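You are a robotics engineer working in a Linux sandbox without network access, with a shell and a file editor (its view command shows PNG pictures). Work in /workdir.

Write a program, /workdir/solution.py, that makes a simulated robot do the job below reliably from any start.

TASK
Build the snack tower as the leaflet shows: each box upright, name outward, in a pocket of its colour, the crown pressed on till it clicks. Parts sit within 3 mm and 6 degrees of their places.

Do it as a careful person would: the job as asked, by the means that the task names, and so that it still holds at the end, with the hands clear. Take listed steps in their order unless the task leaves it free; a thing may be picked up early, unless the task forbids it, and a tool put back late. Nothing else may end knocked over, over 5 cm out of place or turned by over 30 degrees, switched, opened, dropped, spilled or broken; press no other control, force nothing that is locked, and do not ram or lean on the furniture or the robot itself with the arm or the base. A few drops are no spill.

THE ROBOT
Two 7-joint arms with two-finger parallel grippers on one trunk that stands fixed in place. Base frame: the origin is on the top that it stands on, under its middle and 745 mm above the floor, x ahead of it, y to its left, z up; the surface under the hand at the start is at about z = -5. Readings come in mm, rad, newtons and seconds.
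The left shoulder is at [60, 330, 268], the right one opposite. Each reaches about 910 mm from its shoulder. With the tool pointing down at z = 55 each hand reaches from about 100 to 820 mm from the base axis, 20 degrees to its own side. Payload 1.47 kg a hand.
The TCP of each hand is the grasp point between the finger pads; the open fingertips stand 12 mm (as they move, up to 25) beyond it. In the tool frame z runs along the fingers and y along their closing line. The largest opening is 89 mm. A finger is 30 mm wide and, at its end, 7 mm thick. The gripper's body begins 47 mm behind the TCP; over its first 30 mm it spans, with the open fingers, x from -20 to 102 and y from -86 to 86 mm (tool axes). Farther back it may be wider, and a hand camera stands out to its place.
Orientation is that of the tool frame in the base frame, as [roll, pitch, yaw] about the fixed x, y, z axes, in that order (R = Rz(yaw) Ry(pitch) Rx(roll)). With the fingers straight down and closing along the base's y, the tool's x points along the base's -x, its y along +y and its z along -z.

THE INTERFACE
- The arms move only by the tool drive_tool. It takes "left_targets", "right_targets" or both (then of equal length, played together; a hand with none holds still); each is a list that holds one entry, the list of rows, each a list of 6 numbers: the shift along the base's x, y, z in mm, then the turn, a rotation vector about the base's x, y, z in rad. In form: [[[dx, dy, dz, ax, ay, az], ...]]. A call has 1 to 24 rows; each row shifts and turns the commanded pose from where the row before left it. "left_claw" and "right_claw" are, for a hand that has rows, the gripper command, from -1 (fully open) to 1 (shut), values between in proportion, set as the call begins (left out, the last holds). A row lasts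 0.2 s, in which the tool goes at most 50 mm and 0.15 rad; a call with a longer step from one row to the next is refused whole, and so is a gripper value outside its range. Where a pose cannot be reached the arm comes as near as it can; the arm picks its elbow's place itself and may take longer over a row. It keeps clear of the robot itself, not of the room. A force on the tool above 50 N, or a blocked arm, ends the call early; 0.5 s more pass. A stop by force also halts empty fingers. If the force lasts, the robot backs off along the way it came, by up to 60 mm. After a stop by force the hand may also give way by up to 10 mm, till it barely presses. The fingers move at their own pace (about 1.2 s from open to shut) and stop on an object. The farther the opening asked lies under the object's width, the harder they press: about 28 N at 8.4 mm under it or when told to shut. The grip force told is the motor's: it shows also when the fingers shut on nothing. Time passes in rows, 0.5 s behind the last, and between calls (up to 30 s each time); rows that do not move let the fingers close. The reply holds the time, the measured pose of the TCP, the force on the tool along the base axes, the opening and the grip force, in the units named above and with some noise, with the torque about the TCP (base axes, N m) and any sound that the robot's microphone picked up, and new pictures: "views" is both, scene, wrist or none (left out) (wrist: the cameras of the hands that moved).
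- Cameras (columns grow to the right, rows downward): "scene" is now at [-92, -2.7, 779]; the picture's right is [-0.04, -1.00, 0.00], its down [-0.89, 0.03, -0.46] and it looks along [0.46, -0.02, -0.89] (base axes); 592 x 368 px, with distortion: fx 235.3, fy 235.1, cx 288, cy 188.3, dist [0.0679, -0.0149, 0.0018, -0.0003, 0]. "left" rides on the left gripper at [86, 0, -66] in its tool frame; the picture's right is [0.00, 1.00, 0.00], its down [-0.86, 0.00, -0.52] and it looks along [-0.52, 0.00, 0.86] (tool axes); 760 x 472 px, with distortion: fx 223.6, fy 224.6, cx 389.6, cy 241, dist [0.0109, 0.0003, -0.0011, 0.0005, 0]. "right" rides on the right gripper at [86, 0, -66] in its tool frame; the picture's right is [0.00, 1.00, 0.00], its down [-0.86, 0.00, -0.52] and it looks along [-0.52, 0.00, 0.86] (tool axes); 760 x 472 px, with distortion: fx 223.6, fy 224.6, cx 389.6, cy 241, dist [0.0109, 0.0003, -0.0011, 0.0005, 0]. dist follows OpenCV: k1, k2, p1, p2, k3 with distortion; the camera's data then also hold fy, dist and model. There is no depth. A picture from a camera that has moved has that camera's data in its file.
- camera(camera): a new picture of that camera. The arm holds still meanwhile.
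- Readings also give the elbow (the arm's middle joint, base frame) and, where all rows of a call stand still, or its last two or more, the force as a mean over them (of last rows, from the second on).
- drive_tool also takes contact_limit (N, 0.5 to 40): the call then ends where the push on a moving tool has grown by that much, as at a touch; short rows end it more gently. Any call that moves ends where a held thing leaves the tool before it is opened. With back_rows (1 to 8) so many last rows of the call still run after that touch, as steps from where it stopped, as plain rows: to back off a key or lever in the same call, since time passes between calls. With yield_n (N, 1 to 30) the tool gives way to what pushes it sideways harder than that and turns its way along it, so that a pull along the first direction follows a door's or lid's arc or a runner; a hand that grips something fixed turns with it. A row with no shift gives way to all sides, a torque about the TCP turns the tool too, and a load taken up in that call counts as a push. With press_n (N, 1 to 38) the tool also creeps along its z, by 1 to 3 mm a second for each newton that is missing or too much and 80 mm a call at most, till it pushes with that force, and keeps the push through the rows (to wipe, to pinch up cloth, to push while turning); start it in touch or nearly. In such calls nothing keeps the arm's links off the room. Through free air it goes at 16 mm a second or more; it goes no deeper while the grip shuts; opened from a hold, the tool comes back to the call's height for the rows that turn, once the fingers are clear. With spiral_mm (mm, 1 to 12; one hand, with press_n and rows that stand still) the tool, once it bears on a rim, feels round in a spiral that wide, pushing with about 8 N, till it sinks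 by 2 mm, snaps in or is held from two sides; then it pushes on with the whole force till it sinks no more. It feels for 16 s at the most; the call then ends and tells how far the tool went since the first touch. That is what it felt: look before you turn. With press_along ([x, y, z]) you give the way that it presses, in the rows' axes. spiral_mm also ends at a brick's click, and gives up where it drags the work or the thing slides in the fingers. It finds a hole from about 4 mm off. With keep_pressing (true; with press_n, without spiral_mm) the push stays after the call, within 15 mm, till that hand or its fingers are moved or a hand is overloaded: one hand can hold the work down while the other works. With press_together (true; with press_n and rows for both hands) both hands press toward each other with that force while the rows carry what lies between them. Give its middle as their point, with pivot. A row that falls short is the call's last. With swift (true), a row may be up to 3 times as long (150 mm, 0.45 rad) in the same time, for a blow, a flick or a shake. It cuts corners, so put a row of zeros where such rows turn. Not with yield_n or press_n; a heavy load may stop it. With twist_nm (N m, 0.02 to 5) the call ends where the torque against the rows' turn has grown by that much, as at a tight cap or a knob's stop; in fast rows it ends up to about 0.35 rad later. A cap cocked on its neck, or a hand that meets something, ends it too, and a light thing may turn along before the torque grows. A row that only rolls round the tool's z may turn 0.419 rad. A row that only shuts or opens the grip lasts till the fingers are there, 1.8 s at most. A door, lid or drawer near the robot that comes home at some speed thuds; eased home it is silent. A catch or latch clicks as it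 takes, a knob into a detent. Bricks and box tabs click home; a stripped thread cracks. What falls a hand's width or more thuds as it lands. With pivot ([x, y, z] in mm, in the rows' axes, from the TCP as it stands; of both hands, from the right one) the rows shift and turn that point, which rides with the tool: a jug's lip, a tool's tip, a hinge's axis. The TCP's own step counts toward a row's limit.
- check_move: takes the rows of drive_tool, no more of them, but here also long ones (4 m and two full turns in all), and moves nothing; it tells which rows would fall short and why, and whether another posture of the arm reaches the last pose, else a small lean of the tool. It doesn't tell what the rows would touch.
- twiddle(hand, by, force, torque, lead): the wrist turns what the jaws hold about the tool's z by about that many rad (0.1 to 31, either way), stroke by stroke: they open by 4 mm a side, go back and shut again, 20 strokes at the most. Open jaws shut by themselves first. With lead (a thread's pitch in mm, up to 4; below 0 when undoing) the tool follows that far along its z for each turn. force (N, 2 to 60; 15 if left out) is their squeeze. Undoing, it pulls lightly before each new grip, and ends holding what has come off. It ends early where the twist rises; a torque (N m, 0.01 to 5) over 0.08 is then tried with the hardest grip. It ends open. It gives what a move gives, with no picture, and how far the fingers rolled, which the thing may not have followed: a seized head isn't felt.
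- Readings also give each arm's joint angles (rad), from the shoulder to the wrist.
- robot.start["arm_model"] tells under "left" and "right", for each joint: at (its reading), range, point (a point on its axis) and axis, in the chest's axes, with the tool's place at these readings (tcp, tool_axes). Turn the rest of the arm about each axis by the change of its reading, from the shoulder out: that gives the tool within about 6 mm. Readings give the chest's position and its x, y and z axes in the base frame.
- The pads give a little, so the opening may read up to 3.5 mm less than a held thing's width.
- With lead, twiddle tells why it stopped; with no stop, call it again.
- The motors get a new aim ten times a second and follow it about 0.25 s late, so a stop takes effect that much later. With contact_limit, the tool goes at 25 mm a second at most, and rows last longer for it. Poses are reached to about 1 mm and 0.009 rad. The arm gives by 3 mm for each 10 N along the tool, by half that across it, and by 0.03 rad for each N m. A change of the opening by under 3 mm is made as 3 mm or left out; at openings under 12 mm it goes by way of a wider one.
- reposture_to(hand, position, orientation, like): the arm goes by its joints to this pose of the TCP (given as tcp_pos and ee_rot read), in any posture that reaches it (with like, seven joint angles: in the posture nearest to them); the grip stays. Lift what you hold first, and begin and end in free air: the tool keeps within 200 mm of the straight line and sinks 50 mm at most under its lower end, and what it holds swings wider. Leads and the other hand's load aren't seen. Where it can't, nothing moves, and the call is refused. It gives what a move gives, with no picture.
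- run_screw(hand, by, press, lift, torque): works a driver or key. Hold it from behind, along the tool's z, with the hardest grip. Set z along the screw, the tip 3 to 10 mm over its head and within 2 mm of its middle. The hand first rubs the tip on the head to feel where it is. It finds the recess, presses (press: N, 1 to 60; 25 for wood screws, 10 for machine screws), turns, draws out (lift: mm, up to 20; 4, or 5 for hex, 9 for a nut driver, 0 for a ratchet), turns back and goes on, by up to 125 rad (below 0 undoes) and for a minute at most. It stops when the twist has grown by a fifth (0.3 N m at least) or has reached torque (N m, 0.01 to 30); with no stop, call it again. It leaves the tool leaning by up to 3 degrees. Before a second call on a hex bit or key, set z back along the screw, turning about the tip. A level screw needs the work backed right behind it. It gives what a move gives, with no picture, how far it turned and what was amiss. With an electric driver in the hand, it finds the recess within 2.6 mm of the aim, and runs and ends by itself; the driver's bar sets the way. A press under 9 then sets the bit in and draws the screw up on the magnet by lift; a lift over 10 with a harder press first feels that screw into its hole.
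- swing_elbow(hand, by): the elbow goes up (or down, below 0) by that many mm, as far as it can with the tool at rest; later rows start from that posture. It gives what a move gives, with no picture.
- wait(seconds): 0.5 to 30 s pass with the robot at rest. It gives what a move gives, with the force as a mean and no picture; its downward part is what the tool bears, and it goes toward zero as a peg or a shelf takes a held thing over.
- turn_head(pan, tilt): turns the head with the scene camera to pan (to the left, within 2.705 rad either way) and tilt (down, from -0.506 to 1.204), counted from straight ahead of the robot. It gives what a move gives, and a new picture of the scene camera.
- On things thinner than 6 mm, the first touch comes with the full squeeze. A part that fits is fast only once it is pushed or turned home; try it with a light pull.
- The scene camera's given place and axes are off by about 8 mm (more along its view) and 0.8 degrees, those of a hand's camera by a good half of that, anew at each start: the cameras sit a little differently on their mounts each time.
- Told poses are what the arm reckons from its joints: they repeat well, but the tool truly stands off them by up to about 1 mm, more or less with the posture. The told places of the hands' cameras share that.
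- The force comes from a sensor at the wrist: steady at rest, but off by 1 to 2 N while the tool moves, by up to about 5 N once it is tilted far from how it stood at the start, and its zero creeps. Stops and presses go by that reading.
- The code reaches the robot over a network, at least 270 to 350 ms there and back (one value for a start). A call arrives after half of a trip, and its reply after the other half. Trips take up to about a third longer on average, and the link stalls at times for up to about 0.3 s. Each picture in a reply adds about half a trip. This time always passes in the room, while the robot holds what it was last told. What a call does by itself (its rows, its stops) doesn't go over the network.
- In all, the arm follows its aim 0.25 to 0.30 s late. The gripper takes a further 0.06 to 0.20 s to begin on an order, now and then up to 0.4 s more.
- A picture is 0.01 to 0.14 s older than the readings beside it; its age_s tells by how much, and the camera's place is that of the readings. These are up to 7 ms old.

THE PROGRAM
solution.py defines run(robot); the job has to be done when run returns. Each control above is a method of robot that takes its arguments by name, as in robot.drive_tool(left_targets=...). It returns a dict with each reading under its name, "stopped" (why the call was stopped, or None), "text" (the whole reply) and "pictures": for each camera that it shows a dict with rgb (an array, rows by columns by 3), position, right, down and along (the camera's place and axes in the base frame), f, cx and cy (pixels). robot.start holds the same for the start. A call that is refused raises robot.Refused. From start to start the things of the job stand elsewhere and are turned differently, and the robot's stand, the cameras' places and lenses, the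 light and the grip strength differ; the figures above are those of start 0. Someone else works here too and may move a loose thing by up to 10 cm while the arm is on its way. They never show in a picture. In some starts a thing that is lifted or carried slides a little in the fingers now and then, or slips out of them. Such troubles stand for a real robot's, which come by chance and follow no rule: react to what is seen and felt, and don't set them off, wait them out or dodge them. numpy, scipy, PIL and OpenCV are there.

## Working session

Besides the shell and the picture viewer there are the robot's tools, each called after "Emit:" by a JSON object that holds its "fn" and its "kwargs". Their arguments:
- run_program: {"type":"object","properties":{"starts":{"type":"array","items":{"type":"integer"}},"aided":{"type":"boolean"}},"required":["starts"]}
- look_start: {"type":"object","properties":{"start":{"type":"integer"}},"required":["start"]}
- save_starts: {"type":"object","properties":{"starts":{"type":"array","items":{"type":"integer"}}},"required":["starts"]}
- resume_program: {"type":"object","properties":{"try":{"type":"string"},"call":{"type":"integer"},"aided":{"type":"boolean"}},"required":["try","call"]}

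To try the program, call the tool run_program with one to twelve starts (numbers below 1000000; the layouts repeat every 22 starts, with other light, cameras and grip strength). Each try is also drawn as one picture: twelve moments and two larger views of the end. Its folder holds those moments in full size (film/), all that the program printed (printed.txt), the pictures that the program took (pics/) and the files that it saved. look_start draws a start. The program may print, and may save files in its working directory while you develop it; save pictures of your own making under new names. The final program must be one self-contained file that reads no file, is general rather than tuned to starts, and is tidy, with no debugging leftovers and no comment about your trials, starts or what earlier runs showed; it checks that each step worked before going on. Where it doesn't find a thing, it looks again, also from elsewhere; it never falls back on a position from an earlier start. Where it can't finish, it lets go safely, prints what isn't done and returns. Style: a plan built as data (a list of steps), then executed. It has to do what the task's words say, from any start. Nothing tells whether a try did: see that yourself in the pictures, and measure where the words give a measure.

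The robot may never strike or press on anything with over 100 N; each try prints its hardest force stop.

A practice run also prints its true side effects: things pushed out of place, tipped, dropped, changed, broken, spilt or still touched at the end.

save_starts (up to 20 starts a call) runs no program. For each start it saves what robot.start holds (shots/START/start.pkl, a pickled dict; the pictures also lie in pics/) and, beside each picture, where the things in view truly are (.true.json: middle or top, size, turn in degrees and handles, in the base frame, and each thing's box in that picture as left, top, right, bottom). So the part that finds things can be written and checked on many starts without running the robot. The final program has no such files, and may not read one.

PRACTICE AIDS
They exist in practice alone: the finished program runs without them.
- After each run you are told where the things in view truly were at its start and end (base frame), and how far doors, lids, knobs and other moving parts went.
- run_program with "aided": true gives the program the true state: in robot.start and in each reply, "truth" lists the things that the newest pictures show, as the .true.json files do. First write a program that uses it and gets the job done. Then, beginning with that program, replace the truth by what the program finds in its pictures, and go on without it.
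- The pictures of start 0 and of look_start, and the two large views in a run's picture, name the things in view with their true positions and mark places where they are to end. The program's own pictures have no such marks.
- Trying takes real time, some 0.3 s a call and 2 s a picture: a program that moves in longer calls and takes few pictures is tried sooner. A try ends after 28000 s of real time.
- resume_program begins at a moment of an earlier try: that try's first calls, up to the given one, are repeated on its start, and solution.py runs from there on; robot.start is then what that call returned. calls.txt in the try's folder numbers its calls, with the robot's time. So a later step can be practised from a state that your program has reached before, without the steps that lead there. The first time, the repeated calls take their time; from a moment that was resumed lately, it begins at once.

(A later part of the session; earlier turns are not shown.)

Emit:
{"fn": "run_program", "kwargs": {"starts": [262,284,174,196,306,252,253,254,255,256,257,258]}}

```text
start 262: the program ran to its end; ended at 1265 s after 578 calls; force stops 0; side effects: none; picture: runs/050_start262/film.png
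truly, at the start (base frame, mm): tower base middle [285.0, 70.0, 11.0], turned -78.0 degrees; tower drum middle [445.0, 207.0, 43.0], turned -144.0 degrees; upper tier middle [494.0, -120.0, 37.0], turned -78.0 degrees; wafer snack box middle [120.0, -22.0, 33.0], turned 59.0 degrees; cracker snack box middle [182.0, 259.0, 33.0], turned -35.0 degrees; wafer snack box middle [200.0, 319.0, 33.0], turned 9.0 degrees; cracker snack box middle [-10.0, 227.0, 33.0], turned -164.0 degrees; wafer snack box middle [439.0, 8.0, 33.0], turned -179.0 degrees; cracker snack box middle [469.0, 113.0, 33.0], turned -72.0 degrees; wafer snack box middle [91.0, 54.0, 33.0], turned 4.0 degrees; cracker snack box middle [337.0, 273.0, 33.0], turned -91.0 degrees; coconut snack box middle [41.0, 188.0, 27.0], turned 143.0 degrees; coconut snack box middle [156.0, 187.0, 27.0], turned 17.0 degrees; coconut snack box middle [432.0, 61.0, 27.0], turned 117.0 degrees; large ribbon hoop middle [236.0, -186.0, 15.0], turned -16.0 degrees; small ribbon hoop middle [538.0, -258.0, 10.0], turned -74.0 degrees
truly, at the end (base frame, mm): tower base middle [285.0, 70.0, 11.0], turned -78.0 degrees; tower drum middle [286.0, 70.0, 57.0], turned -78.0 degrees; upper tier middle [286.0, 69.0, 130.0], turned -78.0 degrees; wafer snack box middle [219.0, 55.0, 47.0], turned -78.0 degrees; cracker snack box middle [322.0, 128.0, 47.0], turned 147.0 degrees; wafer snack box middle [272.0, 136.0, 47.0], turned -168.0 degrees; cracker snack box middle [227.0, 106.0, 47.0], turned -123.0 degrees; wafer snack box middle [300.0, 4.0, 47.0], turned 12.0 degrees; cracker snack box middle [248.0, 12.0, 47.0], turned -33.0 degrees; wafer snack box middle [352.0, 84.0, 47.0], turned 102.0 degrees; cracker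 snack box middle [342.0, 33.0, 47.0], turned 57.0 degrees; coconut snack box middle [279.0, 105.0, 125.0], turned -168.0 degrees; coconut snack box middle [295.0, 33.0, 125.0], turned 12.0 degrees; coconut snack box middle [322.0, 77.0, 125.0], turned 102.0 degrees; coconut snack box middle [251.0, 61.0, 125.0], turned -78.0 degrees; large ribbon hoop middle [279.0, 68.0, 45.0], turned -78.0 degrees
The tower is built.

start 284: the program ran to its end; ended at 1427 s after 632 calls; force stops 0; side effects: none; picture: runs/050_start284/film.png
truly, at the start (base frame, mm): tower base middle [285.0, 70.0, 12.0], turned -78.0 degrees; tower drum middle [445.0, 207.0, 45.0], turned -144.0 degrees; upper tier middle [494.0, -120.0, 38.0], turned -78.0 degrees; wafer snack box middle [120.0, -22.0, 35.0], turned 59.0 degrees; cracker snack box middle [182.0, 259.0, 35.0], turned -35.0 degrees; wafer snack box middle [200.0, 319.0, 35.0], turned 9.0 degrees; cracker snack box middle [-10.0, 227.0, 35.0], turned -164.0 degrees; wafer snack box middle [439.0, 8.0, 35.0], turned -179.0 degrees; cracker snack box middle [469.0, 113.0, 35.0], turned -72.0 degrees; wafer snack box middle [91.0, 54.0, 35.0], turned 4.0 degrees; cracker snack box middle [337.0, 273.0, 35.0], turned -91.0 degrees; coconut snack box middle [41.0, 188.0, 28.0], turned 143.0 degrees; coconut snack box middle [156.0, 187.0, 28.0], turned 17.0 degrees; coconut snack box middle [432.0, 61.0, 28.0], turned 117.0 degrees; large ribbon hoop middle [236.0, -186.0, 16.0], turned -16.0 degrees; small ribbon hoop middle [538.0, -258.0, 12.0], turned -74.0 degrees
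truly, at the end (base frame, mm): tower base middle [286.0, 70.0, 12.0], turned -78.0 degrees; tower drum middle [286.0, 69.0, 59.0], turned 12.0 degrees; upper tier middle [286.0, 69.0, 131.0], turned -78.0 degrees; wafer snack box middle [300.0, 3.0, 49.0], turned 12.0 degrees; cracker snack box middle [322.0, 126.0, 49.0], turned 147.0 degrees; wafer snack box middle [271.0, 136.0, 49.0], turned -168.0 degrees; cracker snack box middle [229.0, 106.0, 49.0], turned -123.0 degrees; wafer snack box middle [220.0, 55.0, 49.0], turned -77.0 degrees; cracker snack box middle [342.0, 33.0, 49.0], turned 57.0 degrees; wafer snack box middle [353.0, 85.0, 49.0], turned 102.0 degrees; cracker snack box middle [250.0, 13.0, 49.0], turned -33.0 degrees; coconut snack box middle [279.0, 105.0, 126.0], turned -168.0 degrees; coconut snack box middle [294.0, 34.0, 126.0], turned 12.0 degrees; coconut snack box middle [250.0, 61.0, 126.0], turned -78.0 degrees; coconut snack box middle [322.0, 76.0, 126.0], turned 102.0 degrees; large ribbon hoop middle [281.0, 67.0, 46.0], turned -78.0 degrees
The tower is built.

start 174: the program ran to its end; ended at 1223 s after 571 calls; force stops 0; side effects: none; picture: runs/050_start174/film.png
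truly, at the start (base frame, mm): tower base middle [285.0, 70.0, 8.0], turned -78.0 degrees; tower drum middle [445.0, 207.0, 41.0], turned -144.0 degrees; upper tier middle [494.0, -120.0, 34.0], turned -78.0 degrees; wafer snack box middle [120.0, -22.0, 31.0], turned 59.0 degrees; cracker snack box middle [182.0, 259.0, 31.0], turned -35.0 degrees; wafer snack box middle [200.0, 319.0, 31.0], turned 9.0 degrees; cracker snack box middle [-10.0, 227.0, 31.0], turned -164.0 degrees; wafer snack box middle [439.0, 8.0, 31.0], turned -179.0 degrees; cracker snack box middle [469.0, 113.0, 31.0], turned -72.0 degrees; wafer snack box middle [91.0, 54.0, 31.0], turned 4.0 degrees; cracker snack box middle [337.0, 273.0, 31.0], turned -91.0 degrees; coconut snack box middle [41.0, 188.0, 24.0], turned 143.0 degrees; coconut snack box middle [156.0, 187.0, 24.0], turned 17.0 degrees; coconut snack box middle [432.0, 61.0, 24.0], turned 117.0 degrees; large ribbon hoop middle [236.0, -186.0, 12.0], turned -16.0 degrees; small ribbon hoop middle [538.0, -258.0, 8.0], turned -74.0 degrees
truly, at the end (base frame, mm): tower base middle [285.0, 70.0, 8.0], turned -78.0 degrees; tower drum middle [286.0, 70.0, 55.0], turned 11.0 degrees; upper tier middle [286.0, 70.0, 127.0], turned 101.0 degrees; wafer snack box middle [219.0, 56.0, 45.0], turned -78.0 degrees; cracker snack box middle [322.0, 127.0, 45.0], turned 147.0 degrees; wafer snack box middle [272.0, 136.0, 45.0], turned -168.0 degrees; cracker snack box middle [229.0, 107.0, 45.0], turned -123.0 degrees; wafer snack box middle [299.0, 4.0, 45.0], turned 12.0 degrees; cracker snack box middle [249.0, 12.0, 45.0], turned -33.0 degrees; wafer snack box middle [352.0, 85.0, 45.0], turned 102.0 degrees; cracker snack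 box middle [343.0, 33.0, 45.0], turned 57.0 degrees; coconut snack box middle [279.0, 106.0, 122.0], turned -169.0 degrees; coconut snack box middle [294.0, 33.0, 122.0], turned 11.0 degrees; coconut snack box middle [250.0, 62.0, 122.0], turned -79.0 degrees; coconut snack box middle [322.0, 76.0, 122.0], turned 101.0 degrees; large ribbon hoop middle [280.0, 68.0, 42.0], turned -78.0 degrees
The tower is built.

start 196: the program ran to its end; ended at 1351 s after 606 calls; force stops 0; side effects: none; picture: runs/050_start196/film.png
truly, at the start (base frame, mm): tower base middle [285.0, 70.0, 11.0], turned -78.0 degrees; tower drum middle [445.0, 207.0, 44.0], turned -144.0 degrees; upper tier middle [494.0, -120.0, 37.0], turned -78.0 degrees; wafer snack box middle [120.0, -22.0, 33.0], turned 59.0 degrees; cracker snack box middle [182.0, 259.0, 33.0], turned -35.0 degrees; wafer snack box middle [200.0, 319.0, 33.0], turned 9.0 degrees; cracker snack box middle [-10.0, 227.0, 33.0], turned -164.0 degrees; wafer snack box middle [439.0, 8.0, 33.0], turned -179.0 degrees; cracker snack box middle [469.0, 113.0, 33.0], turned -72.0 degrees; wafer snack box middle [91.0, 54.0, 33.0], turned 4.0 degrees; cracker snack box middle [337.0, 273.0, 33.0], turned -91.0 degrees; coconut snack box middle [41.0, 188.0, 27.0], turned 143.0 degrees; coconut snack box middle [156.0, 187.0, 27.0], turned 17.0 degrees; coconut snack box middle [432.0, 61.0, 27.0], turned 117.0 degrees; large ribbon hoop middle [236.0, -186.0, 15.0], turned -16.0 degrees; small ribbon hoop middle [538.0, -258.0, 11.0], turned -74.0 degrees
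truly, at the end (base frame, mm): tower base middle [285.0, 70.0, 11.0], turned -78.0 degrees; tower drum middle [286.0, 70.0, 58.0], turned 102.0 degrees; upper tier middle [286.0, 69.0, 130.0], turned 102.0 degrees; wafer snack box middle [220.0, 55.0, 47.0], turned -78.0 degrees; cracker snack box middle [322.0, 127.0, 47.0], turned 148.0 degrees; wafer snack box middle [272.0, 136.0, 47.0], turned -168.0 degrees; cracker snack box middle [229.0, 106.0, 47.0], turned -123.0 degrees; wafer snack box middle [299.0, 4.0, 47.0], turned 12.0 degrees; cracker snack box middle [343.0, 32.0, 47.0], turned 57.0 degrees; wafer snack box middle [351.0, 85.0, 47.0], turned 102.0 degrees; cracker snack box middle [248.0, 13.0, 47.0], turned -33.0 degrees; coconut snack box middle [279.0, 105.0, 125.0], turned -168.0 degrees; coconut snack box middle [295.0, 34.0, 125.0], turned 12.0 degrees; coconut snack box middle [251.0, 61.0, 125.0], turned -78.0 degrees; coconut snack box middle [322.0, 77.0, 125.0], turned 103.0 degrees; large ribbon hoop middle [280.0, 68.0, 45.0], turned -78.0 degrees
fit drum: the drum slipped out of the hand
fit green box: the green box slipped out of the hand
The tower is built.

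start 306: the program ran to its end; ended at 1476 s after 646 calls; force stops 0; side effects: none; picture: runs/050_start306/film.png
truly, at the start (base frame, mm): tower base middle [285.0, 70.0, 12.0], turned -78.0 degrees; tower drum middle [446.0, 207.0, 44.0], turned -144.0 degrees; upper tier middle [494.0, -120.0, 38.0], turned -78.0 degrees; wafer snack box middle [120.0, -22.0, 34.0], turned 59.0 degrees; cracker snack box middle [182.0, 258.0, 34.0], turned -35.0 degrees; wafer snack box middle [200.0, 319.0, 34.0], turned 9.0 degrees; cracker snack box middle [-10.0, 227.0, 34.0], turned -164.0 degrees; wafer snack box middle [439.0, 8.0, 34.0], turned -179.0 degrees; cracker snack box middle [469.0, 113.0, 34.0], turned -72.0 degrees; wafer snack box middle [91.0, 54.0, 34.0], turned 4.0 degrees; cracker snack box middle [337.0, 273.0, 34.0], turned -91.0 degrees; coconut snack box middle [41.0, 188.0, 28.0], turned 143.0 degrees; coconut snack box middle [156.0, 186.0, 28.0], turned 17.0 degrees; coconut snack box middle [432.0, 61.0, 28.0], turned 117.0 degrees; large ribbon hoop middle [236.0, -186.0, 16.0], turned -16.0 degrees; small ribbon hoop middle [538.0, -258.0, 11.0], turned -74.0 degrees
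truly, at the end (base frame, mm): tower base middle [285.0, 70.0, 12.0], turned -78.0 degrees; tower drum middle [286.0, 70.0, 58.0], turned -168.0 degrees; upper tier middle [286.0, 69.0, 131.0], turned 102.0 degrees; wafer snack box middle [219.0, 55.0, 48.0], turned -78.0 degrees; cracker snack box middle [322.0, 127.0, 48.0], turned 147.0 degrees; wafer snack box middle [352.0, 85.0, 48.0], turned 102.0 degrees; cracker snack box middle [229.0, 106.0, 48.0], turned -123.0 degrees; wafer snack box middle [299.0, 4.0, 48.0], turned 13.0 degrees; cracker snack box middle [343.0, 33.0, 48.0], turned 58.0 degrees; wafer snack box middle [271.0, 136.0, 48.0], turned -167.0 degrees; cracker snack box middle [248.0, 12.0, 48.0], turned -32.0 degrees; coconut snack box middle [279.0, 105.0, 126.0], turned -168.0 degrees; coconut snack box middle [294.0, 34.0, 126.0], turned 12.0 degrees; coconut snack box middle [250.0, 62.0, 126.0], turned -78.0 degrees; coconut snack box middle [322.0, 77.0, 126.0], turned 102.0 degrees; large ribbon hoop middle [280.0, 70.0, 46.0], turned -78.0 degrees
fit large hoop: the large hoop does not stand as it did
fit tier: the tier slipped out of the hand
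fit purple box: the purple box slipped out of the hand
The tower is built.

start 252: the program ran to its end; ended at 1318 s after 605 calls; force stops 0; side effects: none; picture: runs/050_start252/film.png
truly, at the start (base frame, mm): tower base middle [232.0, -294.0, 14.0], turned -106.0 degrees; tower drum middle [429.0, -232.0, 46.0], turned -109.0 degrees; upper tier middle [313.0, -536.0, 40.0], turned 75.0 degrees; wafer snack box middle [297.0, -76.0, 36.0], turned 11.0 degrees; cracker snack box middle [238.0, -116.0, 36.0], turned -164.0 degrees; wafer snack box middle [10.0, -236.0, 36.0], turned 85.0 degrees; cracker snack box middle [293.0, -172.0, 36.0], turned -127.0 degrees; wafer snack box middle [156.0, -25.0, 36.0], turned 177.0 degrees; cracker snack box middle [145.0, -91.0, 36.0], turned 50.0 degrees; wafer snack box middle [281.0, 14.0, 36.0], turned 10.0 degrees; cracker snack box middle [409.0, -310.0, 36.0], turned 109.0 degrees; coconut snack box middle [135.0, 64.0, 30.0], turned -131.0 degrees; coconut snack box middle [56.0, -168.0, 30.0], turned -9.0 degrees; coconut snack box middle [353.0, -181.0, 30.0], turned -160.0 degrees; coconut snack box middle [440.0, -130.0, 30.0], turned -44.0 degrees; large ribbon hoop middle [98.0, -497.0, 18.0], turned -104.0 degrees
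truly, at the end (base frame, mm): tower base middle [274.0, -296.0, 14.0], turned -106.0 degrees; tower drum middle [274.0, -296.0, 60.0], turned -16.0 degrees; upper tier middle [275.0, -296.0, 133.0], turned 73.0 degrees; wafer snack box middle [340.0, -314.0, 50.0], turned 74.0 degrees; cracker snack box middle [334.0, -263.0, 50.0], turned 119.0 degrees; wafer snack box middle [210.0, -278.0, 50.0], turned -106.0 degrees; cracker snack box middle [215.0, -330.0, 50.0], turned -60.0 degrees; wafer snack box middle [293.0, -230.0, 50.0], turned 164.0 degrees; cracker snack box middle [241.0, -237.0, 50.0], turned -151.0 degrees; wafer snack box middle [255.0, -362.0, 50.0], turned -16.0 degrees; cracker snack box middle [308.0, -356.0, 50.0], turned 29.0 degrees; coconut snack box middle [264.0, -331.0, 128.0], turned -18.0 degrees; coconut snack box middle [240.0, -285.0, 128.0], turned -107.0 degrees; coconut snack box middle [310.0, -306.0, 128.0], turned 73.0 degrees; coconut snack box middle [286.0, -261.0, 128.0], turned 163.0 degrees; large ribbon hoop middle [272.0, -302.0, 48.0], turned -15.0 degrees
fit drum: the drum slipped out of the hand
fit yellow box: right hand would fall short: row 3, 4 (row 3: the arm would meet the robot's body; short by 14.0 mm and 0.0 rad; no clear posture reaches the last pose from here)
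fit yellow box: right hand would fall short: row 1, 2, 3, 4 (row 1: the arm would meet the robot's body; short by 24.0 mm and 0.0 rad; no clear posture reaches the last pose from here)
fit yellow box: the yellow box slipped out of the hand
The tower is built.

start 253: the program ran to its end; ended at 1219 s after 566 calls; force stops 0; side effects: none; picture: runs/050_start253/film.png
truly, at the start (base frame, mm): tower base middle [334.0, -9.0, 11.0], turned -79.0 degrees; tower drum middle [274.0, 124.0, 43.0], turned 104.0 degrees; upper tier middle [525.0, -149.0, 37.0], turned -76.0 degrees; wafer snack box middle [300.0, 213.0, 33.0], turned -39.0 degrees; cracker snack box middle [66.0, 110.0, 33.0], turned 37.0 degrees; wafer snack box middle [345.0, 351.0, 33.0], turned -156.0 degrees; cracker snack box middle [203.0, -95.0, 33.0], turned 101.0 degrees; wafer snack box middle [515.0, 29.0, 33.0], turned 69.0 degrees; cracker snack box middle [161.0, 10.0, 33.0], turned -88.0 degrees; wafer snack box middle [303.0, 283.0, 33.0], turned 35.0 degrees; cracker snack box middle [382.0, 443.0, 33.0], turned 123.0 degrees; coconut snack box middle [225.0, 241.0, 27.0], turned 16.0 degrees; coconut snack box middle [365.0, 139.0, 27.0], turned -65.0 degrees; coconut snack box middle [228.0, 369.0, 27.0], turned 34.0 degrees; coconut snack box middle [249.0, 193.0, 27.0], turned 115.0 degrees; large ribbon hoop middle [337.0, -221.0, 15.0], turned -83.0 degrees
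truly, at the end (base frame, mm): tower base middle [335.0, -9.0, 11.0], turned -79.0 degrees; tower drum middle [335.0, -9.0, 57.0], turned -80.0 degrees; upper tier middle [335.0, -9.0, 130.0], turned 100.0 degrees; wafer snack box middle [268.0, -21.0, 47.0], turned -79.0 degrees; cracker snack box middle [372.0, 47.0, 47.0], turned 146.0 degrees; wafer snack box middle [322.0, 58.0, 47.0], turned -169.0 degrees; cracker snack box middle [390.0, -48.0, 47.0], turned 56.0 degrees; wafer snack box middle [402.0, 4.0, 47.0], turned 101.0 degrees; cracker snack box middle [296.0, -66.0, 47.0], turned -34.0 degrees; wafer snack box middle [347.0, -76.0, 47.0], turned 11.0 degrees; cracker snack box middle [278.0, 29.0, 47.0], turned -125.0 degrees; coconut snack box middle [299.0, -16.0, 125.0], turned -81.0 degrees; coconut snack box middle [372.0, -3.0, 125.0], turned 100.0 degrees; coconut snack box middle [329.0, 27.0, 125.0], turned -170.0 degrees; coconut snack box middle [342.0, -45.0, 125.0], turned 10.0 degrees; large ribbon hoop middle [329.0, -11.0, 45.0], turned -79.0 degrees
fit purple box: the purple box does not stand as it did
The tower is built.

start 254: the program ran to its end; ended at 1342 s after 629 calls; force stops 0; side effects: none; picture: runs/050_start254/film.png
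truly, at the start (base frame, mm): tower base middle [296.0, -307.0, 10.0], turned -87.0 degrees; tower drum middle [484.0, -147.0, 43.0], turned -22.0 degrees; upper tier middle [506.0, -460.0, 36.0], turned -88.0 degrees; wafer snack box middle [458.0, -337.0, 32.0], turned -178.0 degrees; cracker snack box middle [168.0, -172.0, 32.0], turned -2.0 degrees; wafer snack box middle [146.0, -245.0, 32.0], turned 11.0 degrees; cracker snack box middle [432.0, 102.0, 32.0], turned 173.0 degrees; wafer snack box middle [256.0, -56.0, 32.0], turned -13.0 degrees; cracker snack box middle [513.0, -288.0, 32.0], turned -115.0 degrees; wafer snack box middle [357.0, -62.0, 32.0], turned 99.0 degrees; cracker snack box middle [95.0, -36.0, 32.0], turned -138.0 degrees; coconut snack box middle [291.0, 22.0, 26.0], turned -146.0 degrees; coconut snack box middle [95.0, -198.0, 26.0], turned 116.0 degrees; coconut snack box middle [360.0, -133.0, 26.0], turned 104.0 degrees; coconut snack box middle [301.0, -130.0, 26.0], turned 177.0 degrees; large ribbon hoop middle [286.0, -516.0, 14.0], turned 87.0 degrees
truly, at the end (base frame, mm): tower base middle [297.0, -307.0, 10.0], turned -87.0 degrees; upper tier middle [297.0, -307.0, 129.0], turned 3.0 degrees; wafer snack box middle [364.0, -303.0, 46.0], turned 93.0 degrees; cracker snack box middle [246.0, -262.0, 46.0], turned -131.0 degrees; wafer snack box middle [229.0, -310.0, 46.0], turned -87.0 degrees; cracker snack box middle [342.0, -256.0, 46.0], turned 138.0 degrees; wafer snack box middle [292.0, -239.0, 46.0], turned -177.0 degrees; cracker snack box middle [348.0, -353.0, 46.0], turned 48.0 degrees; wafer snack box middle [300.0, -375.0, 46.0], turned 3.0 degrees; cracker snack box middle [251.0, -359.0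, 46.0], turned -42.0 degrees; coconut snack box middle [334.0, -305.0, 124.0], turned 93.0 degrees; coconut snack box middle [260.0, -309.0, 124.0], turned -87.0 degrees; coconut snack box middle [296.0, -270.0, 124.0], turned -177.0 degrees; coconut snack box middle [299.0, -344.0, 124.0], turned 3.0 degrees; large ribbon hoop middle [296.0, -300.0, 44.0], turned -177.0 degrees; small ribbon hoop middle [297.0, -302.0, 121.0], turned -178.0 degrees
fit large hoop: the large hoop slipped out of the hand
fit tier: the tier slipped out of the hand
fit small hoop: the small hoop does not stand as it did
The tower is built.

start 255: the program ran to its end; ended at 1274 s after 582 calls; force stops 0; side effects: none; picture: runs/050_start255/film.png
truly, at the start (base frame, mm): tower base middle [342.0, -83.0, 10.0], turned -92.0 degrees; tower drum middle [423.0, 197.0, 42.0], turned -21.0 degrees; upper tier middle [475.0, -290.0, 35.0], turned -89.0 degrees; wafer snack box middle [534.0, -88.0, 32.0], turned -72.0 degrees; cracker snack box middle [314.0, 208.0, 32.0], turned -10.0 degrees; wafer snack box middle [210.0, -28.0, 32.0], turned 65.0 degrees; cracker snack box middle [526.0, 108.0, 32.0], turned -176.0 degrees; wafer snack box middle [96.0, 128.0, 32.0], turned 170.0 degrees; cracker snack box middle [260.0, 105.0, 32.0], turned -160.0 degrees; wafer snack box middle [344.0, 93.0, 32.0], turned 25.0 degrees; cracker snack box middle [195.0, 151.0, 32.0], turned -79.0 degrees; coconut snack box middle [233.0, 212.0, 25.0], turned -17.0 degrees; coconut snack box middle [402.0, 88.0, 25.0], turned 117.0 degrees; coconut snack box middle [439.0, 271.0, 25.0], turned -70.0 degrees; coconut snack box middle [551.0, 247.0, 25.0], turned 114.0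 degrees; large ribbon hoop middle [248.0, -325.0, 13.0], turned -79.0 degrees
truly, at the end (base frame, mm): tower base middle [343.0, -83.0, 10.0], turned -92.0 degrees; tower drum middle [343.0, -83.0, 56.0], turned -2.0 degrees; upper tier middle [343.0, -83.0, 128.0], turned -92.0 degrees; wafer snack box middle [345.0, -15.0, 46.0], turned 178.0 degrees; cracker snack box middle [391.0, -36.0, 46.0], turned 133.0 degrees; wafer snack box middle [341.0, -152.0, 46.0], turned -2.0 degrees; cracker snack box middle [296.0, -32.0, 46.0], turned -137.0 degrees; wafer snack box middle [275.0, -80.0, 46.0], turned -92.0 degrees; cracker snack box middle [389.0, -133.0, 46.0], turned 43.0 degrees; wafer snack box middle [411.0, -85.0, 46.0], turned 88.0 degrees; cracker snack box middle [293.0, -129.0, 46.0], turned -47.0 degrees; coconut snack box middle [345.0, -46.0, 123.0], turned 178.0 degrees; coconut snack box middle [380.0, -85.0, 123.0], turned 88.0 degrees; coconut snack box middle [342.0, -120.0, 123.0], turned -2.0 degrees; coconut snack box middle [307.0, -82.0, 123.0], turned -92.0 degrees; large ribbon hoop middle [337.0, -82.0, 43.0], turned -92.0 degrees
The tower is built.

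start 256: the program ran to its end; ended at 1178 s after 558 calls; force stops 0; side effects: none; picture: runs/050_start256/film.png
truly, at the start (base frame, mm): tower base middle [298.0, -273.0, 13.0], turned -100.0 degrees; tower drum middle [422.0, 49.0, 46.0], turned 113.0 degrees; upper tier middle [439.0, -486.0, 39.0], turned -96.0 degrees; wafer snack box middle [463.0, -234.0, 36.0], turned -100.0 degrees; cracker snack box middle [303.0, -129.0, 36.0], turned -25.0 degrees; wafer snack box middle [340.0, -44.0, 36.0], turned -123.0 degrees; cracker snack box middle [79.0, -184.0, 36.0], turned 67.0 degrees; wafer snack box middle [117.0, 43.0, 36.0], turned 60.0 degrees; cracker snack box middle [243.0, 82.0, 36.0], turned -11.0 degrees; wafer snack box middle [171.0, 124.0, 36.0], turned -11.0 degrees; cracker snack box middle [146.0, -64.0, 36.0], turned 122.0 degrees; coconut snack box middle [210.0, 29.0, 29.0], turned 158.0 degrees; coconut snack box middle [165.0, -152.0, 29.0], turned -84.0 degrees; coconut snack box middle [346.0, 78.0, 29.0], turned 8.0 degrees; coconut snack box middle [397.0, -110.0, 29.0], turned 6.0 degrees; large ribbon hoop middle [211.0, -523.0, 17.0], turned -121.0 degrees
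truly, at the end (base frame, mm): tower base middle [298.0, -273.0, 13.0], turned -100.0 degrees; tower drum middle [298.0, -273.0, 60.0], turned 170.0 degrees; upper tier middle [299.0, -273.0, 132.0], turned -10.0 degrees; wafer snack box middle [365.0, -284.0, 50.0], turned 80.0 degrees; cracker snack box middle [338.0, -328.0, 50.0], turned 35.0 degrees; wafer snack box middle [231.0, -261.0, 50.0], turned -100.0 degrees; cracker snack box middle [242.0, -312.0, 50.0], turned -55.0 degrees; wafer snack box middle [310.0, -206.0, 50.0], turned 170.0 degrees; cracker snack box middle [258.0, -218.0, 50.0], turned -145.0 degrees; wafer snack box middle [286.0, -340.0, 50.0], turned -10.0 degrees; cracker snack box middle [354.0, -234.0, 50.0], turned 125.0 degrees; coconut snack box middle [292.0, -309.0, 127.0], turned -10.0 degrees; coconut snack box middle [306.0, -236.0, 127.0], turned 170.0 degrees; coconut snack box middle [263.0, -266.0, 127.0], turned -100.0 degrees; coconut snack box middle [335.0, -279.0, 127.0], turned 80.0 degrees; large ribbon hoop middle [296.0, -280.0, 47.0], turned -10.0 degrees
The tower is built.

start 257: the program ran to its end; ended at 1190 s after 546 calls; force stops 0; side effects: none; picture: runs/050_start257/film.png
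truly, at the start (base frame, mm): tower base middle [329.0, -87.0, 11.0], turned -78.0 degrees; tower drum middle [498.0, 59.0, 44.0], turned -72.0 degrees; upper tier middle [520.0, -247.0, 37.0], turned -84.0 degrees; wafer snack box middle [401.0, -221.0, 34.0], turned 163.0 degrees; cracker snack box middle [426.0, 288.0, 34.0], turned 119.0 degrees; wafer snack box middle [309.0, 87.0, 34.0], turned 122.0 degrees; cracker snack box middle [267.0, 181.0, 34.0], turned 68.0 degrees; wafer snack box middle [522.0, -20.0, 34.0], turned 7.0 degrees; cracker snack box middle [76.0, 182.0, 34.0], turned -15.0 degrees; wafer snack box middle [474.0, -95.0, 34.0], turned -171.0 degrees; cracker snack box middle [545.0, -94.0, 34.0], turned 54.0 degrees; coconut snack box middle [315.0, 224.0, 27.0], turned -62.0 degrees; coconut snack box middle [129.0, 40.0, 27.0], turned 135.0 degrees; coconut snack box middle [388.0, 152.0, 27.0], turned -134.0 degrees; coconut snack box middle [397.0, 66.0, 27.0], turned 157.0 degrees; large ribbon hoop middle [230.0, -329.0, 15.0], turned 94.0 degrees
truly, at the end (base frame, mm): tower base middle [329.0, -87.0, 11.0], turned -78.0 degrees; tower drum middle [329.0, -87.0, 58.0], turned -78.0 degrees; upper tier middle [329.0, -86.0, 130.0], turned 11.0 degrees; wafer snack box middle [343.0, -154.0, 48.0], turned 12.0 degrees; cracker snack box middle [291.0, -143.0, 48.0], turned -34.0 degrees; wafer snack box middle [314.0, -21.0, 48.0], turned -168.0 degrees; cracker snack box middle [385.0, -124.0, 48.0], turned 57.0 degrees; wafer snack box middle [262.0, -100.0, 48.0], turned -78.0 degrees; cracker snack box middle [366.0, -29.0, 48.0], turned 147.0 degrees; wafer snack box middle [395.0, -73.0, 48.0], turned 102.0 degrees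; cracker snack box middle [273.0, -50.0, 48.0], turned -123.0 degrees; coconut snack box middle [366.0, -79.0, 125.0], turned 101.0 degrees; coconut snack box middle [323.0, -51.0, 125.0], turned -169.0 degrees; coconut snack box middle [336.0, -122.0, 125.0], turned 11.0 degrees; coconut snack box middle [293.0, -94.0, 125.0], turned -79.0 degrees; large ribbon hoop middle [324.0, -88.0, 45.0], turned -79.0 degrees
The tower is built.

start 258: the program ran to its end; ended at 1341 s after 604 calls; force stops 0; side effects: none; picture: runs/050_start258/film.png
truly, at the start (base frame, mm): tower base middle [298.0, -111.0, 12.0], turned -87.0 degrees; tower drum middle [443.0, 14.0, 44.0], turned -81.0 degrees; upper tier middle [475.0, -284.0, 38.0], turned -82.0 degrees; wafer snack box middle [77.0, -85.0, 34.0], turned -16.0 degrees; cracker snack box middle [366.0, 248.0, 34.0], turned 96.0 degrees; wafer snack box middle [262.0, 161.0, 34.0], turned 70.0 degrees; cracker snack box middle [429.0, 142.0, 34.0], turned 84.0 degrees; wafer snack box middle [436.0, 205.0, 34.0], turned -148.0 degrees; cracker snack box middle [262.0, 88.0, 34.0], turned 110.0 degrees; wafer snack box middle [467.0, -153.0, 34.0], turned -16.0 degrees; cracker snack box middle [203.0, 88.0, 34.0], turned 168.0 degrees; coconut snack box middle [298.0, 243.0, 28.0], turned 110.0 degrees; coconut snack box middle [358.0, 52.0, 28.0], turned -55.0 degrees; coconut snack box middle [161.0, -155.0, 28.0], turned -16.0 degrees; coconut snack box middle [606.0, 191.0, 28.0], turned -9.0 degrees; large ribbon hoop middle [289.0, -331.0, 16.0], turned -83.0 degrees
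truly, at the end (base frame, mm): tower base middle [298.0, -111.0, 12.0], turned -87.0 degrees; tower drum middle [298.0, -111.0, 58.0], turned -87.0 degrees; upper tier middle [298.0, -111.0, 131.0], turned -176.0 degrees; wafer snack box middle [294.0, -43.0, 48.0], turned -177.0 degrees; cracker snack box middle [247.0, -66.0, 48.0], turned -131.0 degrees; wafer snack box middle [365.0, -106.0, 48.0], turned 94.0 degrees; cracker snack box middle [253.0, -161.0, 48.0], turned -42.0 degrees; wafer snack box middle [302.0, -179.0, 48.0], turned 4.0 degrees; cracker snack box middle [343.0, -60.0, 48.0], turned 138.0 degrees; wafer snack box middle [229.0, -114.0, 48.0], turned -87.0 degrees; cracker snack box middle [348.0, -155.0, 48.0], turned 48.0 degrees; coconut snack box middle [297.0, -74.0, 126.0], turned -176.0 degrees; coconut snack box middle [335.0, -109.0, 126.0], turned 94.0 degrees; coconut snack box middle [262.0, -113.0, 126.0], turned -86.0 degrees; coconut snack box middle [301.0, -147.0, 126.0], turned 3.0 degrees; large ribbon hoop middle [293.0, -112.0, 46.0], turned -87.0 degrees
fit green box: the green box slipped out of the hand
The tower is built.
```

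```bash
cd /workdir/dev; (OMP_NUM_THREADS=1 nohup python fin2.py 050 > /tmp/fin050.txt 2>&1 &); cat /tmp/mc3a.txt /tmp/mc3b.txt | wc -l; cat /tmp/mc3a.txt /tmp/mc3b.txt | awk '{s+=$2} END {print s}'; grep -hE "FAIL|relent|EARLY|NOPRESS|NOCENTRE (small|top)|noroute|Error" /tmp/mc3a.txt /tmp/mc3b.txt | cut -c1-330; grep -hc "large hoop late" /tmp/mc3a.txt /tmp/mc3b.txt
```

```text
93
152
10
5
```

```bash
sleep 560; ps aux | grep -E "mc3|fin2" | grep -v grep | wc -l; cat /tmp/fin050.txt; cat /tmp/mc3a.txt /tmp/mc3b.txt | wc -l; grep -hE " c([3-9][0-9]|[0-9]{3}) " /tmp/mc3a.txt /tmp/mc3b.txt | cut -c1-250
```

```text
3
174 True large 0.2 z-0.8 tilt0 yaw0 | small 1.1 z0.9 tilt0 yaw1 | crown 0.5 z0.0 tilt0 yaw0 | toppe 0.4 z-0.6 tilt3 yaw-0
196 True large 0.8 z2.2 tilt0 yaw2 | small 1.5 z1.0 tilt1 yaw0 | crown 0.2 z-0.1 tilt0 yaw-0 | toppe 0.1 z-0.5 tilt3 yaw0
252 True large 0.4 z1.1 tilt0 yaw1 | small 0.3 z0.6 tilt0 yaw2 | crown 0.5 z-0.1 tilt0 yaw0 | toppe 0.0 z-0.2 tilt3 yaw0
253 True large 0.8 z-0.1 tilt0 yaw1 | small 1.0 z0.3 tilt0 yaw2 | crown 0.5 z-0.0 tilt0 yaw0 | toppe 0.2 z-0.4 tilt2 yaw0
254 True large 0.3 z1.9 tilt0 yaw1 | small 1.2 z0.7 tilt1 yaw-2 | crown 0.1 z-0.1 tilt0 yaw0 | toppe 0.3 z-0.7 tilt3 yaw-1
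255 True large 0.5 z-0.7 tilt0 yaw-0 | small 1.0 z0.2 tilt0 yaw0 | crown 0.4 z-0.3 tilt0 yaw-0 | toppe 0.3 z-1.0 tilt3 yaw-1
256 True large 1.3 z0.2 tilt0 yaw1 | small 1.0 z1.1 tilt0 yaw-1 | crown 0.7 z-0.1 tilt0 yaw0 | toppe 0.3 z-0.4 tilt3 yaw1
257 True large 1.2 z2.5 tilt0 yaw2 | small 0.8 z0.8 tilt0 yaw1 | crown 0.4 z-0.1 tilt0 yaw-0 | toppe 0.3 z-0.5 tilt3 yaw-1
122
8 1 26s basecol 327 | green b l RELAY c39 w18 lean 45/45
42 1 22s basecol 439 | purple  l RELAY c50 w42 lean 75/75
54 1 38s shift 9 | basecol 221 | yellow  r c34 w18 lean 45/45
99 1 54s basecol 352 | purple  r RELAY c9 w18 lean 30/30 | purple  l RELAY c32 w42 lean 15/15
```

```bash
cd /workdir; cat src/00_head.py src/70_arms.py; cat src/30_views.py
```

```text
"""Builds the snack tower of the leaflet with the two arms and their hand cameras.

The job is the list PLAN.  For each step the part is found in the pictures, a grip is chosen
that works both where it stands and where it belongs, and the result is checked by sight.
Lengths are in mm, angles in rad and poses are 4x4 matrices.  A part's own frame has its
origin under its middle, z up and its front (name, bow, sign) towards -y.
"""
from collections import namedtuple
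from contextlib import contextmanager, suppress
from copy import copy
from functools import cached_property, lru_cache
from itertools import chain, product

import cv2
import numpy as np
from scipy.sparse.csgraph import dijkstra
from scipy.spatial import Delaunay, cKDTree
from scipy.spatial.transform import Rotation


# ---------------------------------------------------------------- driving the robot

class Setback(Exception):
    """Something went wrong that another attempt may mend."""


class OutOfReach(Setback):
    """The robot cannot make a move that the planner took for possible."""


class Blocked(OutOfReach):
    """An arm has met something that the program did not know of."""


class Rig:
    """The robot with its latest readings."""

    def __init__(self, robot):
        self.robot, self.reply, self.clicked = robot, robot.start, False
        self.arms = {side: Arm(self, side) for side in SIDES}

    def call(self, control, **arguments):
        try:
            reply = getattr(self.robot, control)(**arguments)
        except self.robot.Refused as refusal:
            raise OutOfReach(f"{control} was refused: {refusal}") from None
        if "left_tcp_pos" in reply:
            self.reply = reply
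        self.clicked |= any(word in str(reply.get("heard")) for word in ("snap", "click"))
        return reply


class Arm:
    """One arm.  load: the thing in its hand, at the pose held in the tool's frame.
    way_out: the pose in free air from which the hand has come down.
    aim: the place that the TCP was last told to take."""

    def __init__(self, rig, side):
        self.rig, self.side, self.lens = rig, side, Lens()
        self.load = self.held = self.way_out = None
        self.aim = self.reading("tcp_pos")

    def reading(self, name):
        return np.array(self.rig.reply[f"{self.side}_{name}"], float)

    @property
    def tool(self):
        rotation = Rotation.from_euler("xyz", self.reading("ee_rot"))
        return frame(self.reading("tcp_pos"), rotation.as_matrix())

    @property
    def joints(self):
        return self.reading("joint angles")

    @property
    def gap(self):
        return float(self.reading("finger_gap").clip(0, 89))

    @property
    def other(self):
        return self.rig.arms[SIDES[self.side == SIDES[0]]]

    def is_gripping(self):
        return self.gap > 1.5 and self.reading("grasp_force") > 3

    def act(self, control, aim, **arguments):
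        """Makes a call that moves this arm; tells whether it was stopped on the way."""
        stopped = self.rig.call(control, **arguments)["stopped"]
        way, reached = unit(aim - self.aim), self.reading("tcp_pos")
        self.aim = self.aim + way * (way @ (reached - self.aim)) if stopped else aim
        if stopped and ("is now the measured" in stopped or length(self.aim - reached) > 5):
            self.aim = reached
        if self.load and not self.is_gripping():
            thing, self.load = self.load, None
            thing.pose, thing.last_place = None, (self.tool @ self.held)[:3, 3]
            self.set_gap(self.gap + 12)
            raise Setback(f"the {thing.name} slipped out of the hand")
        return bool(stopped)

    def drive(self, rows, **options):
        for first in range(0, len(rows), 24):
            part = np.array(rows[first:first + 24], float)
            options[f"{self.side}_targets"] = [part.tolist()]
            if self.act("drive_tool", self.aim + part[:, :3].sum(0), **options):
                return True
        return False

    def rows_to(self, pose, pace):
        twist = twist_between(frame(self.aim, self.tool[:3, :3]), pose)
        count = int(max(length(twist[:3]) / pace, length(twist[3:]) / 0.1)) + 1
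        return [twist / count] * count

    def check_reach(self, pose):
        rows = {f"{self.side}_targets": [np.array(self.rows_to(pose, 30)[:24]).tolist()]}
        verdict = self.rig.call("check_move", **rows)["text"]
        if "would fall short" in verdict:
            raise OutOfReach(verdict)

    def glide(self, pose, pace=30):
        """Moves straight to a pose through free air, so many mm in a row."""
        if self.drive(self.rows_to(pose, pace)) or apart(self.tool, pose)[0] > 6:
            self.aim = self.reading("tcp_pos")
            raise OutOfReach(f"the {self.side} hand did not get where it was sent")

    def feel(self, pose, pace, limit=5):
        """Moves slowly to a pose; tells whether it ended at a touch."""
        return self.drive(self.rows_to(pose, pace), contact_limit=limit)

    def withdraw(self):
        pose, self.way_out = self.way_out, None
        if pose is not None:
            try:
                self.drive(self.rows_to(pose, 20))
            except Setback:
                self.drive(self.rows_to(pose, 20))
                raise

    def swing(self, joints):
        """Moves straight in its joints; tells whether it was stopped."""
        tool = arm_at(self.side, joints)[0]
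        angles = Rotation.from_matrix(tool[:3, :3]).as_euler("xyz")
        return self.act("reposture_to", tool[:3, 3], hand=self.side, like=joints.tolist(),
                        position=tool[:3, 3].tolist(), orientation=angles.tolist())

    def go(self, joints):
        """Takes a posture, in stages if the tool would swing wide; turns back at an obstacle."""
        start, change = self.joints, abs(joints - self.joints).max()
        tools = arm_at(self.side, np.linspace(start, joints, 21))[0]
        track = tools[:, :3, 3]
        if change < 0.02:
            return
        if (length(track - np.linspace(track[0], track[-1], 21)).max() < 150
                and track[:, 2].min() > track[[0, -1], 2].min() - 35):
            try:
                stopped = self.swing(joints)
            except OutOfReach:
                if change < 0.5:
                    self.check_reach(tools[-1])
                    return self.glide(tools[-1])
            else:
                if stopped:
                    self.swing(start)
                    raise Blocked(f"the {self.side} arm was stopped on its way")
                return
        self.go((start + joints) / 2)
        if abs(joints - self.joints).max() > 0.8 * change:
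            raise OutOfReach(f"the {self.side} arm does not take the posture asked")
        self.go(joints)

    def set_gap(self, gap):
        claw = float(np.clip(1 - gap / 44.5, -1, 1))
        self.drive([np.zeros(6)], **{f"{self.side}_claw": claw})

    def look(self):
        self.drive([np.zeros(6)], views="wrist")
        balls = np.r_[TRUNK_BALLS, arm_at(self.side, self.joints)[1][:8],
                      robot_balls(self.other.side, self.other.joints)]
        return View(self.rig.reply["pictures"][self.side], self.lens, self.tool, self.gap, balls)


# ---------------------------------------------------------------- pictures

# The first and last hue (degrees) and the least chroma of each class of colour.
HUES = {WOOD: (24, 45, 0.18), YELLOW: (45, 85, 0.22), GREEN: (85, 175, 0.07),
        LILAC: (245, 280, 0.1), VIOLET: (280, 306, 0.1), PINK: (325, 378, 0.085),
        MAGENTA: (306, 340, 0.19)}


class Lens:
    """What is learnt about one hand camera: how it sits on its mount and what white looks like."""

    def __init__(self):
        self.error = np.zeros(6)
        self.mount = np.eye(4)
        self.white = np.ones(3, np.float32)

    def shift(self, step):
        self.error = self.error + step
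        self.mount = nudged(np.eye(4), self.error)

    def balance(self, views):
        colours = np.concatenate([cv2.blur(view.rgb, (3, 3))[::4, ::4].reshape(-1, 3)
                                  for view in views]).astype(np.float32)
        is_bright = colours.min(1) > 0.45 * np.percentile(colours, 90)
        colours = colours[is_bright & (colours.max(1) < 248)]
        self.white = np.median(colours / colours[:, 1:2], 0)


class View:
    """One picture of a hand camera, with the hand and the arms as they stood."""

    def __init__(self, picture, lens, tool, gap, balls):
        axes = np.array([picture[name] for name in ("right", "down", "along")], float).T
        self.told = frame(picture["position"], Rotation.from_matrix(axes).as_matrix())
        self.focal = np.array([picture["f"], picture.get("fy", picture["f"])], float)
        self.centre = np.array([picture["cx"], picture["cy"]]) - 0.5
        self.distortion = np.array(picture.get("dist", np.zeros(5)), float)
        self.rgb = np.ascontiguousarray(picture["rgb"], np.uint8)
        self.size = np.array(self.rgb.shape[1::-1])
        self.lens, self.tool, self.balls = lens, tool, balls
        self.gap, self.hand = gap, hand_shape(round(gap))

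    @property
    def eye(self):
        return self.told @ self.lens.mount

    def project(self, points):
        """Pixels and depths of points."""
        eye = self.eye
        local = (points - eye[:3, 3]) @ eye[:3, :3]
        depth = np.maximum(local[..., 2], 1e-3)
        x, y = (local[..., 0] / depth).clip(-3, 3), (local[..., 1] / depth).clip(-3, 3)
        k1, k2, p1, p2, k3 = self.distortion
        square = np.minimum(x * x + y * y, 5)
        scale = 1 + square * (k1 + square * (k2 + square * k3)) + 2 * (p1 * y + p2 * x)
        bent = np.stack([x * scale + p2 * square, y * scale + p1 * square], -1)
        return bent * self.focal + self.centre, depth

    def shows(self, points, bodies):
        """Which points are in the picture and hidden by neither the robot nor the bodies."""
        pixels, _ = self.project(points)
        shown = ((pixels > 6) & (pixels < self.size - 7)).all(1)
        eye = self.eye[:3, 3]
        rays, centres = points - eye, self.balls[:, :3] - eye
        ahead = np.clip(unit(rays) @ centres.T, 0, length(rays)[:, None])
        shown &= ((centres ** 2).sum(1) - 2 * ahead * (unit(rays) @ centres.T) + ahead ** 2
                  > self.balls[:, 3] ** 2).all(1)
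        for shape, pose, grown in [(self.hand, self.tool, 0.7)] + bodies:
            if shown.any():
                back = inverse(pose)
                shown[shown] = ~shape.hides(carried(back, points[shown]), carried(back, eye), grown)
        return shown

    @cached_property
    def light(self):
        """The picture in proportion to the light, where a blurred edge keeps its place."""
        return self.rgb.astype(np.float32) ** 2 / 255

    @cached_property
    def labels(self):
        """The colour class of each pixel."""
        image = cv2.GaussianBlur(self.rgb.astype(np.float32), (0, 0), 0.8)
        burnt = image > 251
        image /= self.lens.white
        image = np.where(burnt, image.max(2, keepdims=True), image)
        red, green, blue = cv2.split(np.log(image + 8))
        chroma, hue = cv2.cartToPolar(red - (green + blue) / 2, 0.866 * (green - blue),
                                      angleInDegrees=True)
        labels = np.where(chroma < 0.16, PALE, OTHER).astype(np.uint8)
        for label, (first, last, least) in HUES.items():
            labels[((hue - first) % 360 < last - first) & (chroma > least)] = label
        labels[burnt.any(2) & np.isin(labels, (PALE, OTHER, GREEN))] = GLARE
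        columns, rows = self.size // 6
        pixels = lattice(spread(rows, 1), spread(columns, 1))[:, ::-1] * self.size
        rays = np.c_[(pixels - self.centre) / self.focal, np.ones(len(pixels))]
        sinking = np.maximum(-rotated(self.eye, rays)[:, 2], 0.3)
        shown = self.shows(carried(self.eye, rays * (0.8 * self.eye[2, 3] / sinking)[:, None]), [])
        return labels * cv2.resize(shown.reshape(rows, columns).astype(np.uint8), tuple(self.size))

    def read(self, image, points):
        """The values that an image of this view has at points."""
        pixels = (self.project(points)[0] + 0.5).astype(int).clip(0, self.size - 1)
        return image[pixels[..., 1], pixels[..., 0]]

    def blank(self, labels, shape, pose):
        """Marks as unseen the pixels whose colour the shape accounts for."""
        pixels, depth = self.project(carried(pose, shape.patches[:, :3]))
        inside = ((pixels > 0) & (pixels < self.size - 1)).all(1)
        for colour in set(shape.patches[inside, 6].astype(int)) - {PALE, LABEL, BARE, ANY}:
            own = inside & (shape.patches[:, 6] == colour)
            brush = min(int((shape.pitch / 2 + 2) * self.focal[0] / depth[own].mean()), 20) + 2
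            dots = np.rint(pixels[own]).astype(int)
            low, high = np.maximum(dots.min(0) - brush, 0), dots.max(0) + brush + 1
            window = labels[low[1]:high[1], low[0]:high[0]]
            cover = np.zeros_like(window)
            cover[tuple((dots - low).T[::-1])] = 1
            cover = cv2.dilate(cover, np.ones((2 * brush + 1,) * 2, np.uint8))
            window[(cover > 0) & (AGREEMENT[colour, window] > 0)] = UNSEEN


class EdgeSearch:
    """The steps in colour that lie across a shape's edges, near where a pose puts them."""

    def __init__(self, view, shape, pose, reach, bodies):
        eye = view.eye
        points = carried(pose, shape.edges[:, :3])
        ways, edge_on, averted = (rotated(pose, shape.edges[:, k:k + 3]) for k in (3, 6, 9))
        sight = unit(points - eye[:3, 3])
        keep = abs((sight * edge_on).sum(1)) <= 0.044 * length(np.cross(sight, ways))
        keep &= (abs((sight * ways).sum(1)) < 0.97) & ((sight * averted).sum(1) >= 0)
        keep[keep] = view.shows(points[keep], [(shape, pose, -0.2)] + bodies)
        self.points, ways = points[keep], ways[keep]
        self.count = len(ways)
        if not self.count:
            return
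        pixels, depth = view.project(self.points)
        motion = view.project(self.points[:, None] + 0.01 * np.eye(3))[0] - pixels[:, None]
        along = unit(np.einsum("ni,nij->nj", ways, motion))
        across = along[:, ::-1] * (-1, 1)
        self.slopes = 100 * np.einsum("nij,nj->ni", motion, across)
        self.half = int(np.clip(reach * view.focal[0] / np.median(depth), 2, 40) * 2) + 4
        offsets = np.arange(-self.half - 2, self.half + 3) / 2
        profile = 0
        for aside in (-1, 0, 1):
            track = (pixels + aside * along)[:, None] + offsets[:, None] * across[:, None]
            profile += cv2.remap(view.light, track.astype(np.float32), None, cv2.INTER_CUBIC,
                                 borderMode=cv2.BORDER_REPLICATE) / 3
        profile = cv2.GaussianBlur(profile, (7, 1), 1.1)
        change = length(profile[:, 2:] - profile[:, :-2])
        before, here, after = change[:, :-2], change[:, 1:-1], change[:, 2:]
        contrast = here / (2 * profile[:, 2:-2].mean(2) + 20)
        self.strength = (here > before) * (here >= after) * ((contrast - 0.02) / 0.06).clip(0, 1)
        self.places = offsets[2:-2] + (after - before) / 4 / np.maximum(
            2 * here - before - after, 1e-3)
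        self.pixels, self.across = pixels, across

    def jacobian(self, origin):
        """Pixels across each edge for a twist of the shape about the origin."""
        return np.c_[self.slopes, np.cross(self.points - origin, self.slopes)]

    def votes(self, shifts, blur):
        """How many edge points meet a step, for each row of shifts."""
        bell = np.exp(-0.5 * (np.arange(-12, 13) / 2 / blur) ** 2)
        wide = np.pad(self.strength, ((0, 0), (13, 13)))
        near = (np.lib.stride_tricks.sliding_window_view(wide, 25, 1) * bell).max(2)
        index = np.rint(2 * shifts + self.half + 1).clip(0, near.shape[1] - 1).astype(int)
        return near[np.arange(self.count), index].sum(-1)

    def nearest(self, shift, blur):
        """Place and weight of the likeliest step for each edge point after a shift."""
        weights = self.strength * np.exp(-0.5 * ((self.places - shift[:, None]) / blur) ** 2)
        best = np.arange(self.count), weights.argmax(1)
        return self.places[best], weights[best]


Fit = namedtuple("Fit", "pose support count")


def settled(searches, slopes, step, earlier):
    """Refines a step on the nearest edges; gives its sum with the earlier one, and its support."""
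    matrix = np.concatenate(slopes)
    for blur in (1.5, 1.2, 1, 0.8, 0.8):
        places, weights = np.concatenate(
            [search.nearest(slope @ step, blur) for search, slope in zip(searches, slopes)], 1)
        weighted = matrix.T * weights
        step = np.linalg.solve(weighted @ matrix + np.eye(len(step)), weighted @ places - earlier)
    return earlier + step, weights.mean()


def fit_edges(views, shape, pose, freedom, bodies=()):
    """The pose that lays the shape's edges on those seen.

    The rows of freedom are the twists by which the pose may well be off.
    """
    freedom = freedom[length(freedom) > 0]
    corners = rotated(pose, shape.edges[::5, :3])[:, None]
    doubt = length(freedom[:, :3] + np.cross(freedom[:, 3:], corners)).max(initial=0)
    total, support, count = np.zeros(len(freedom)), 0.0, 0
    for reach, scales in ((2.5 * doubt, (1, 0.6, 0.3, 0.15)), (2, ())):
        now = nudged(pose, total @ freedom)
        searches = [EdgeSearch(view, shape, now, reach, list(bodies)) for view in views]
        searches = [search for search in searches if search.count]
        count = sum(search.count for search in searches)
        if count < 8:
            return Fit(pose, 0.0, count)
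        slopes = [search.jacobian(now[:3, 3]) @ freedom.T for search in searches]
        best = 0 * total[None]
        for scale in scales:
            tries = np.r_[best, CHANCE.normal(CHANCE.choice(best, 700), scale)]
            votes = sum(search.votes(tries @ slope.T, np.clip(scale * search.half / 16, 0.7, 3))
                        for search, slope in zip(searches, slopes))
            best = tries[np.argsort(0.006 * (tries ** 2).sum(1) - votes / count)[:8]]
        steps = {(0,) * len(total), tuple(best[0])}
        total, support = max((settled(searches, slopes, step, total) for step in steps),
                             key=lambda outcome: outcome[1] - 0.006 * outcome[0] @ outcome[0])
    return Fit(nudged(pose, total @ freedom), support, count)


def loose(sideways, turning, upward=0.0, leaning=0.0):
    """The freedom of a thing that stands: mm sideways and upward, degrees otherwise."""
    return np.diag([sideways, sideways, upward, leaning * DEG, leaning * DEG, turning * DEG])


def free_about(pivot, shift, degrees):
    """The freedom of a thing that may lean any way about a point, given from its origin."""
    return np.r_[shift * np.eye(3, 6), degrees * DEG * np.c_[np.cross(pivot, np.eye(3)), np.eye(3)]]


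def play_in_hand(tool, pose, swivel):
    """The freedom of a thing between the fingers, where it may also swivel by some degrees."""
    axes, lever = tool[:3, :3].T, pose[:3, 3] - carried(tool, 15 * Z)
    twists = np.r_[np.c_[axes, 0 * axes], np.c_[np.cross(axes, lever), axes] * DEG]
    return twists * np.array([1.2, 0.1 * swivel, 1.5, 0.3 * swivel, 3, swivel])[:, None]
```

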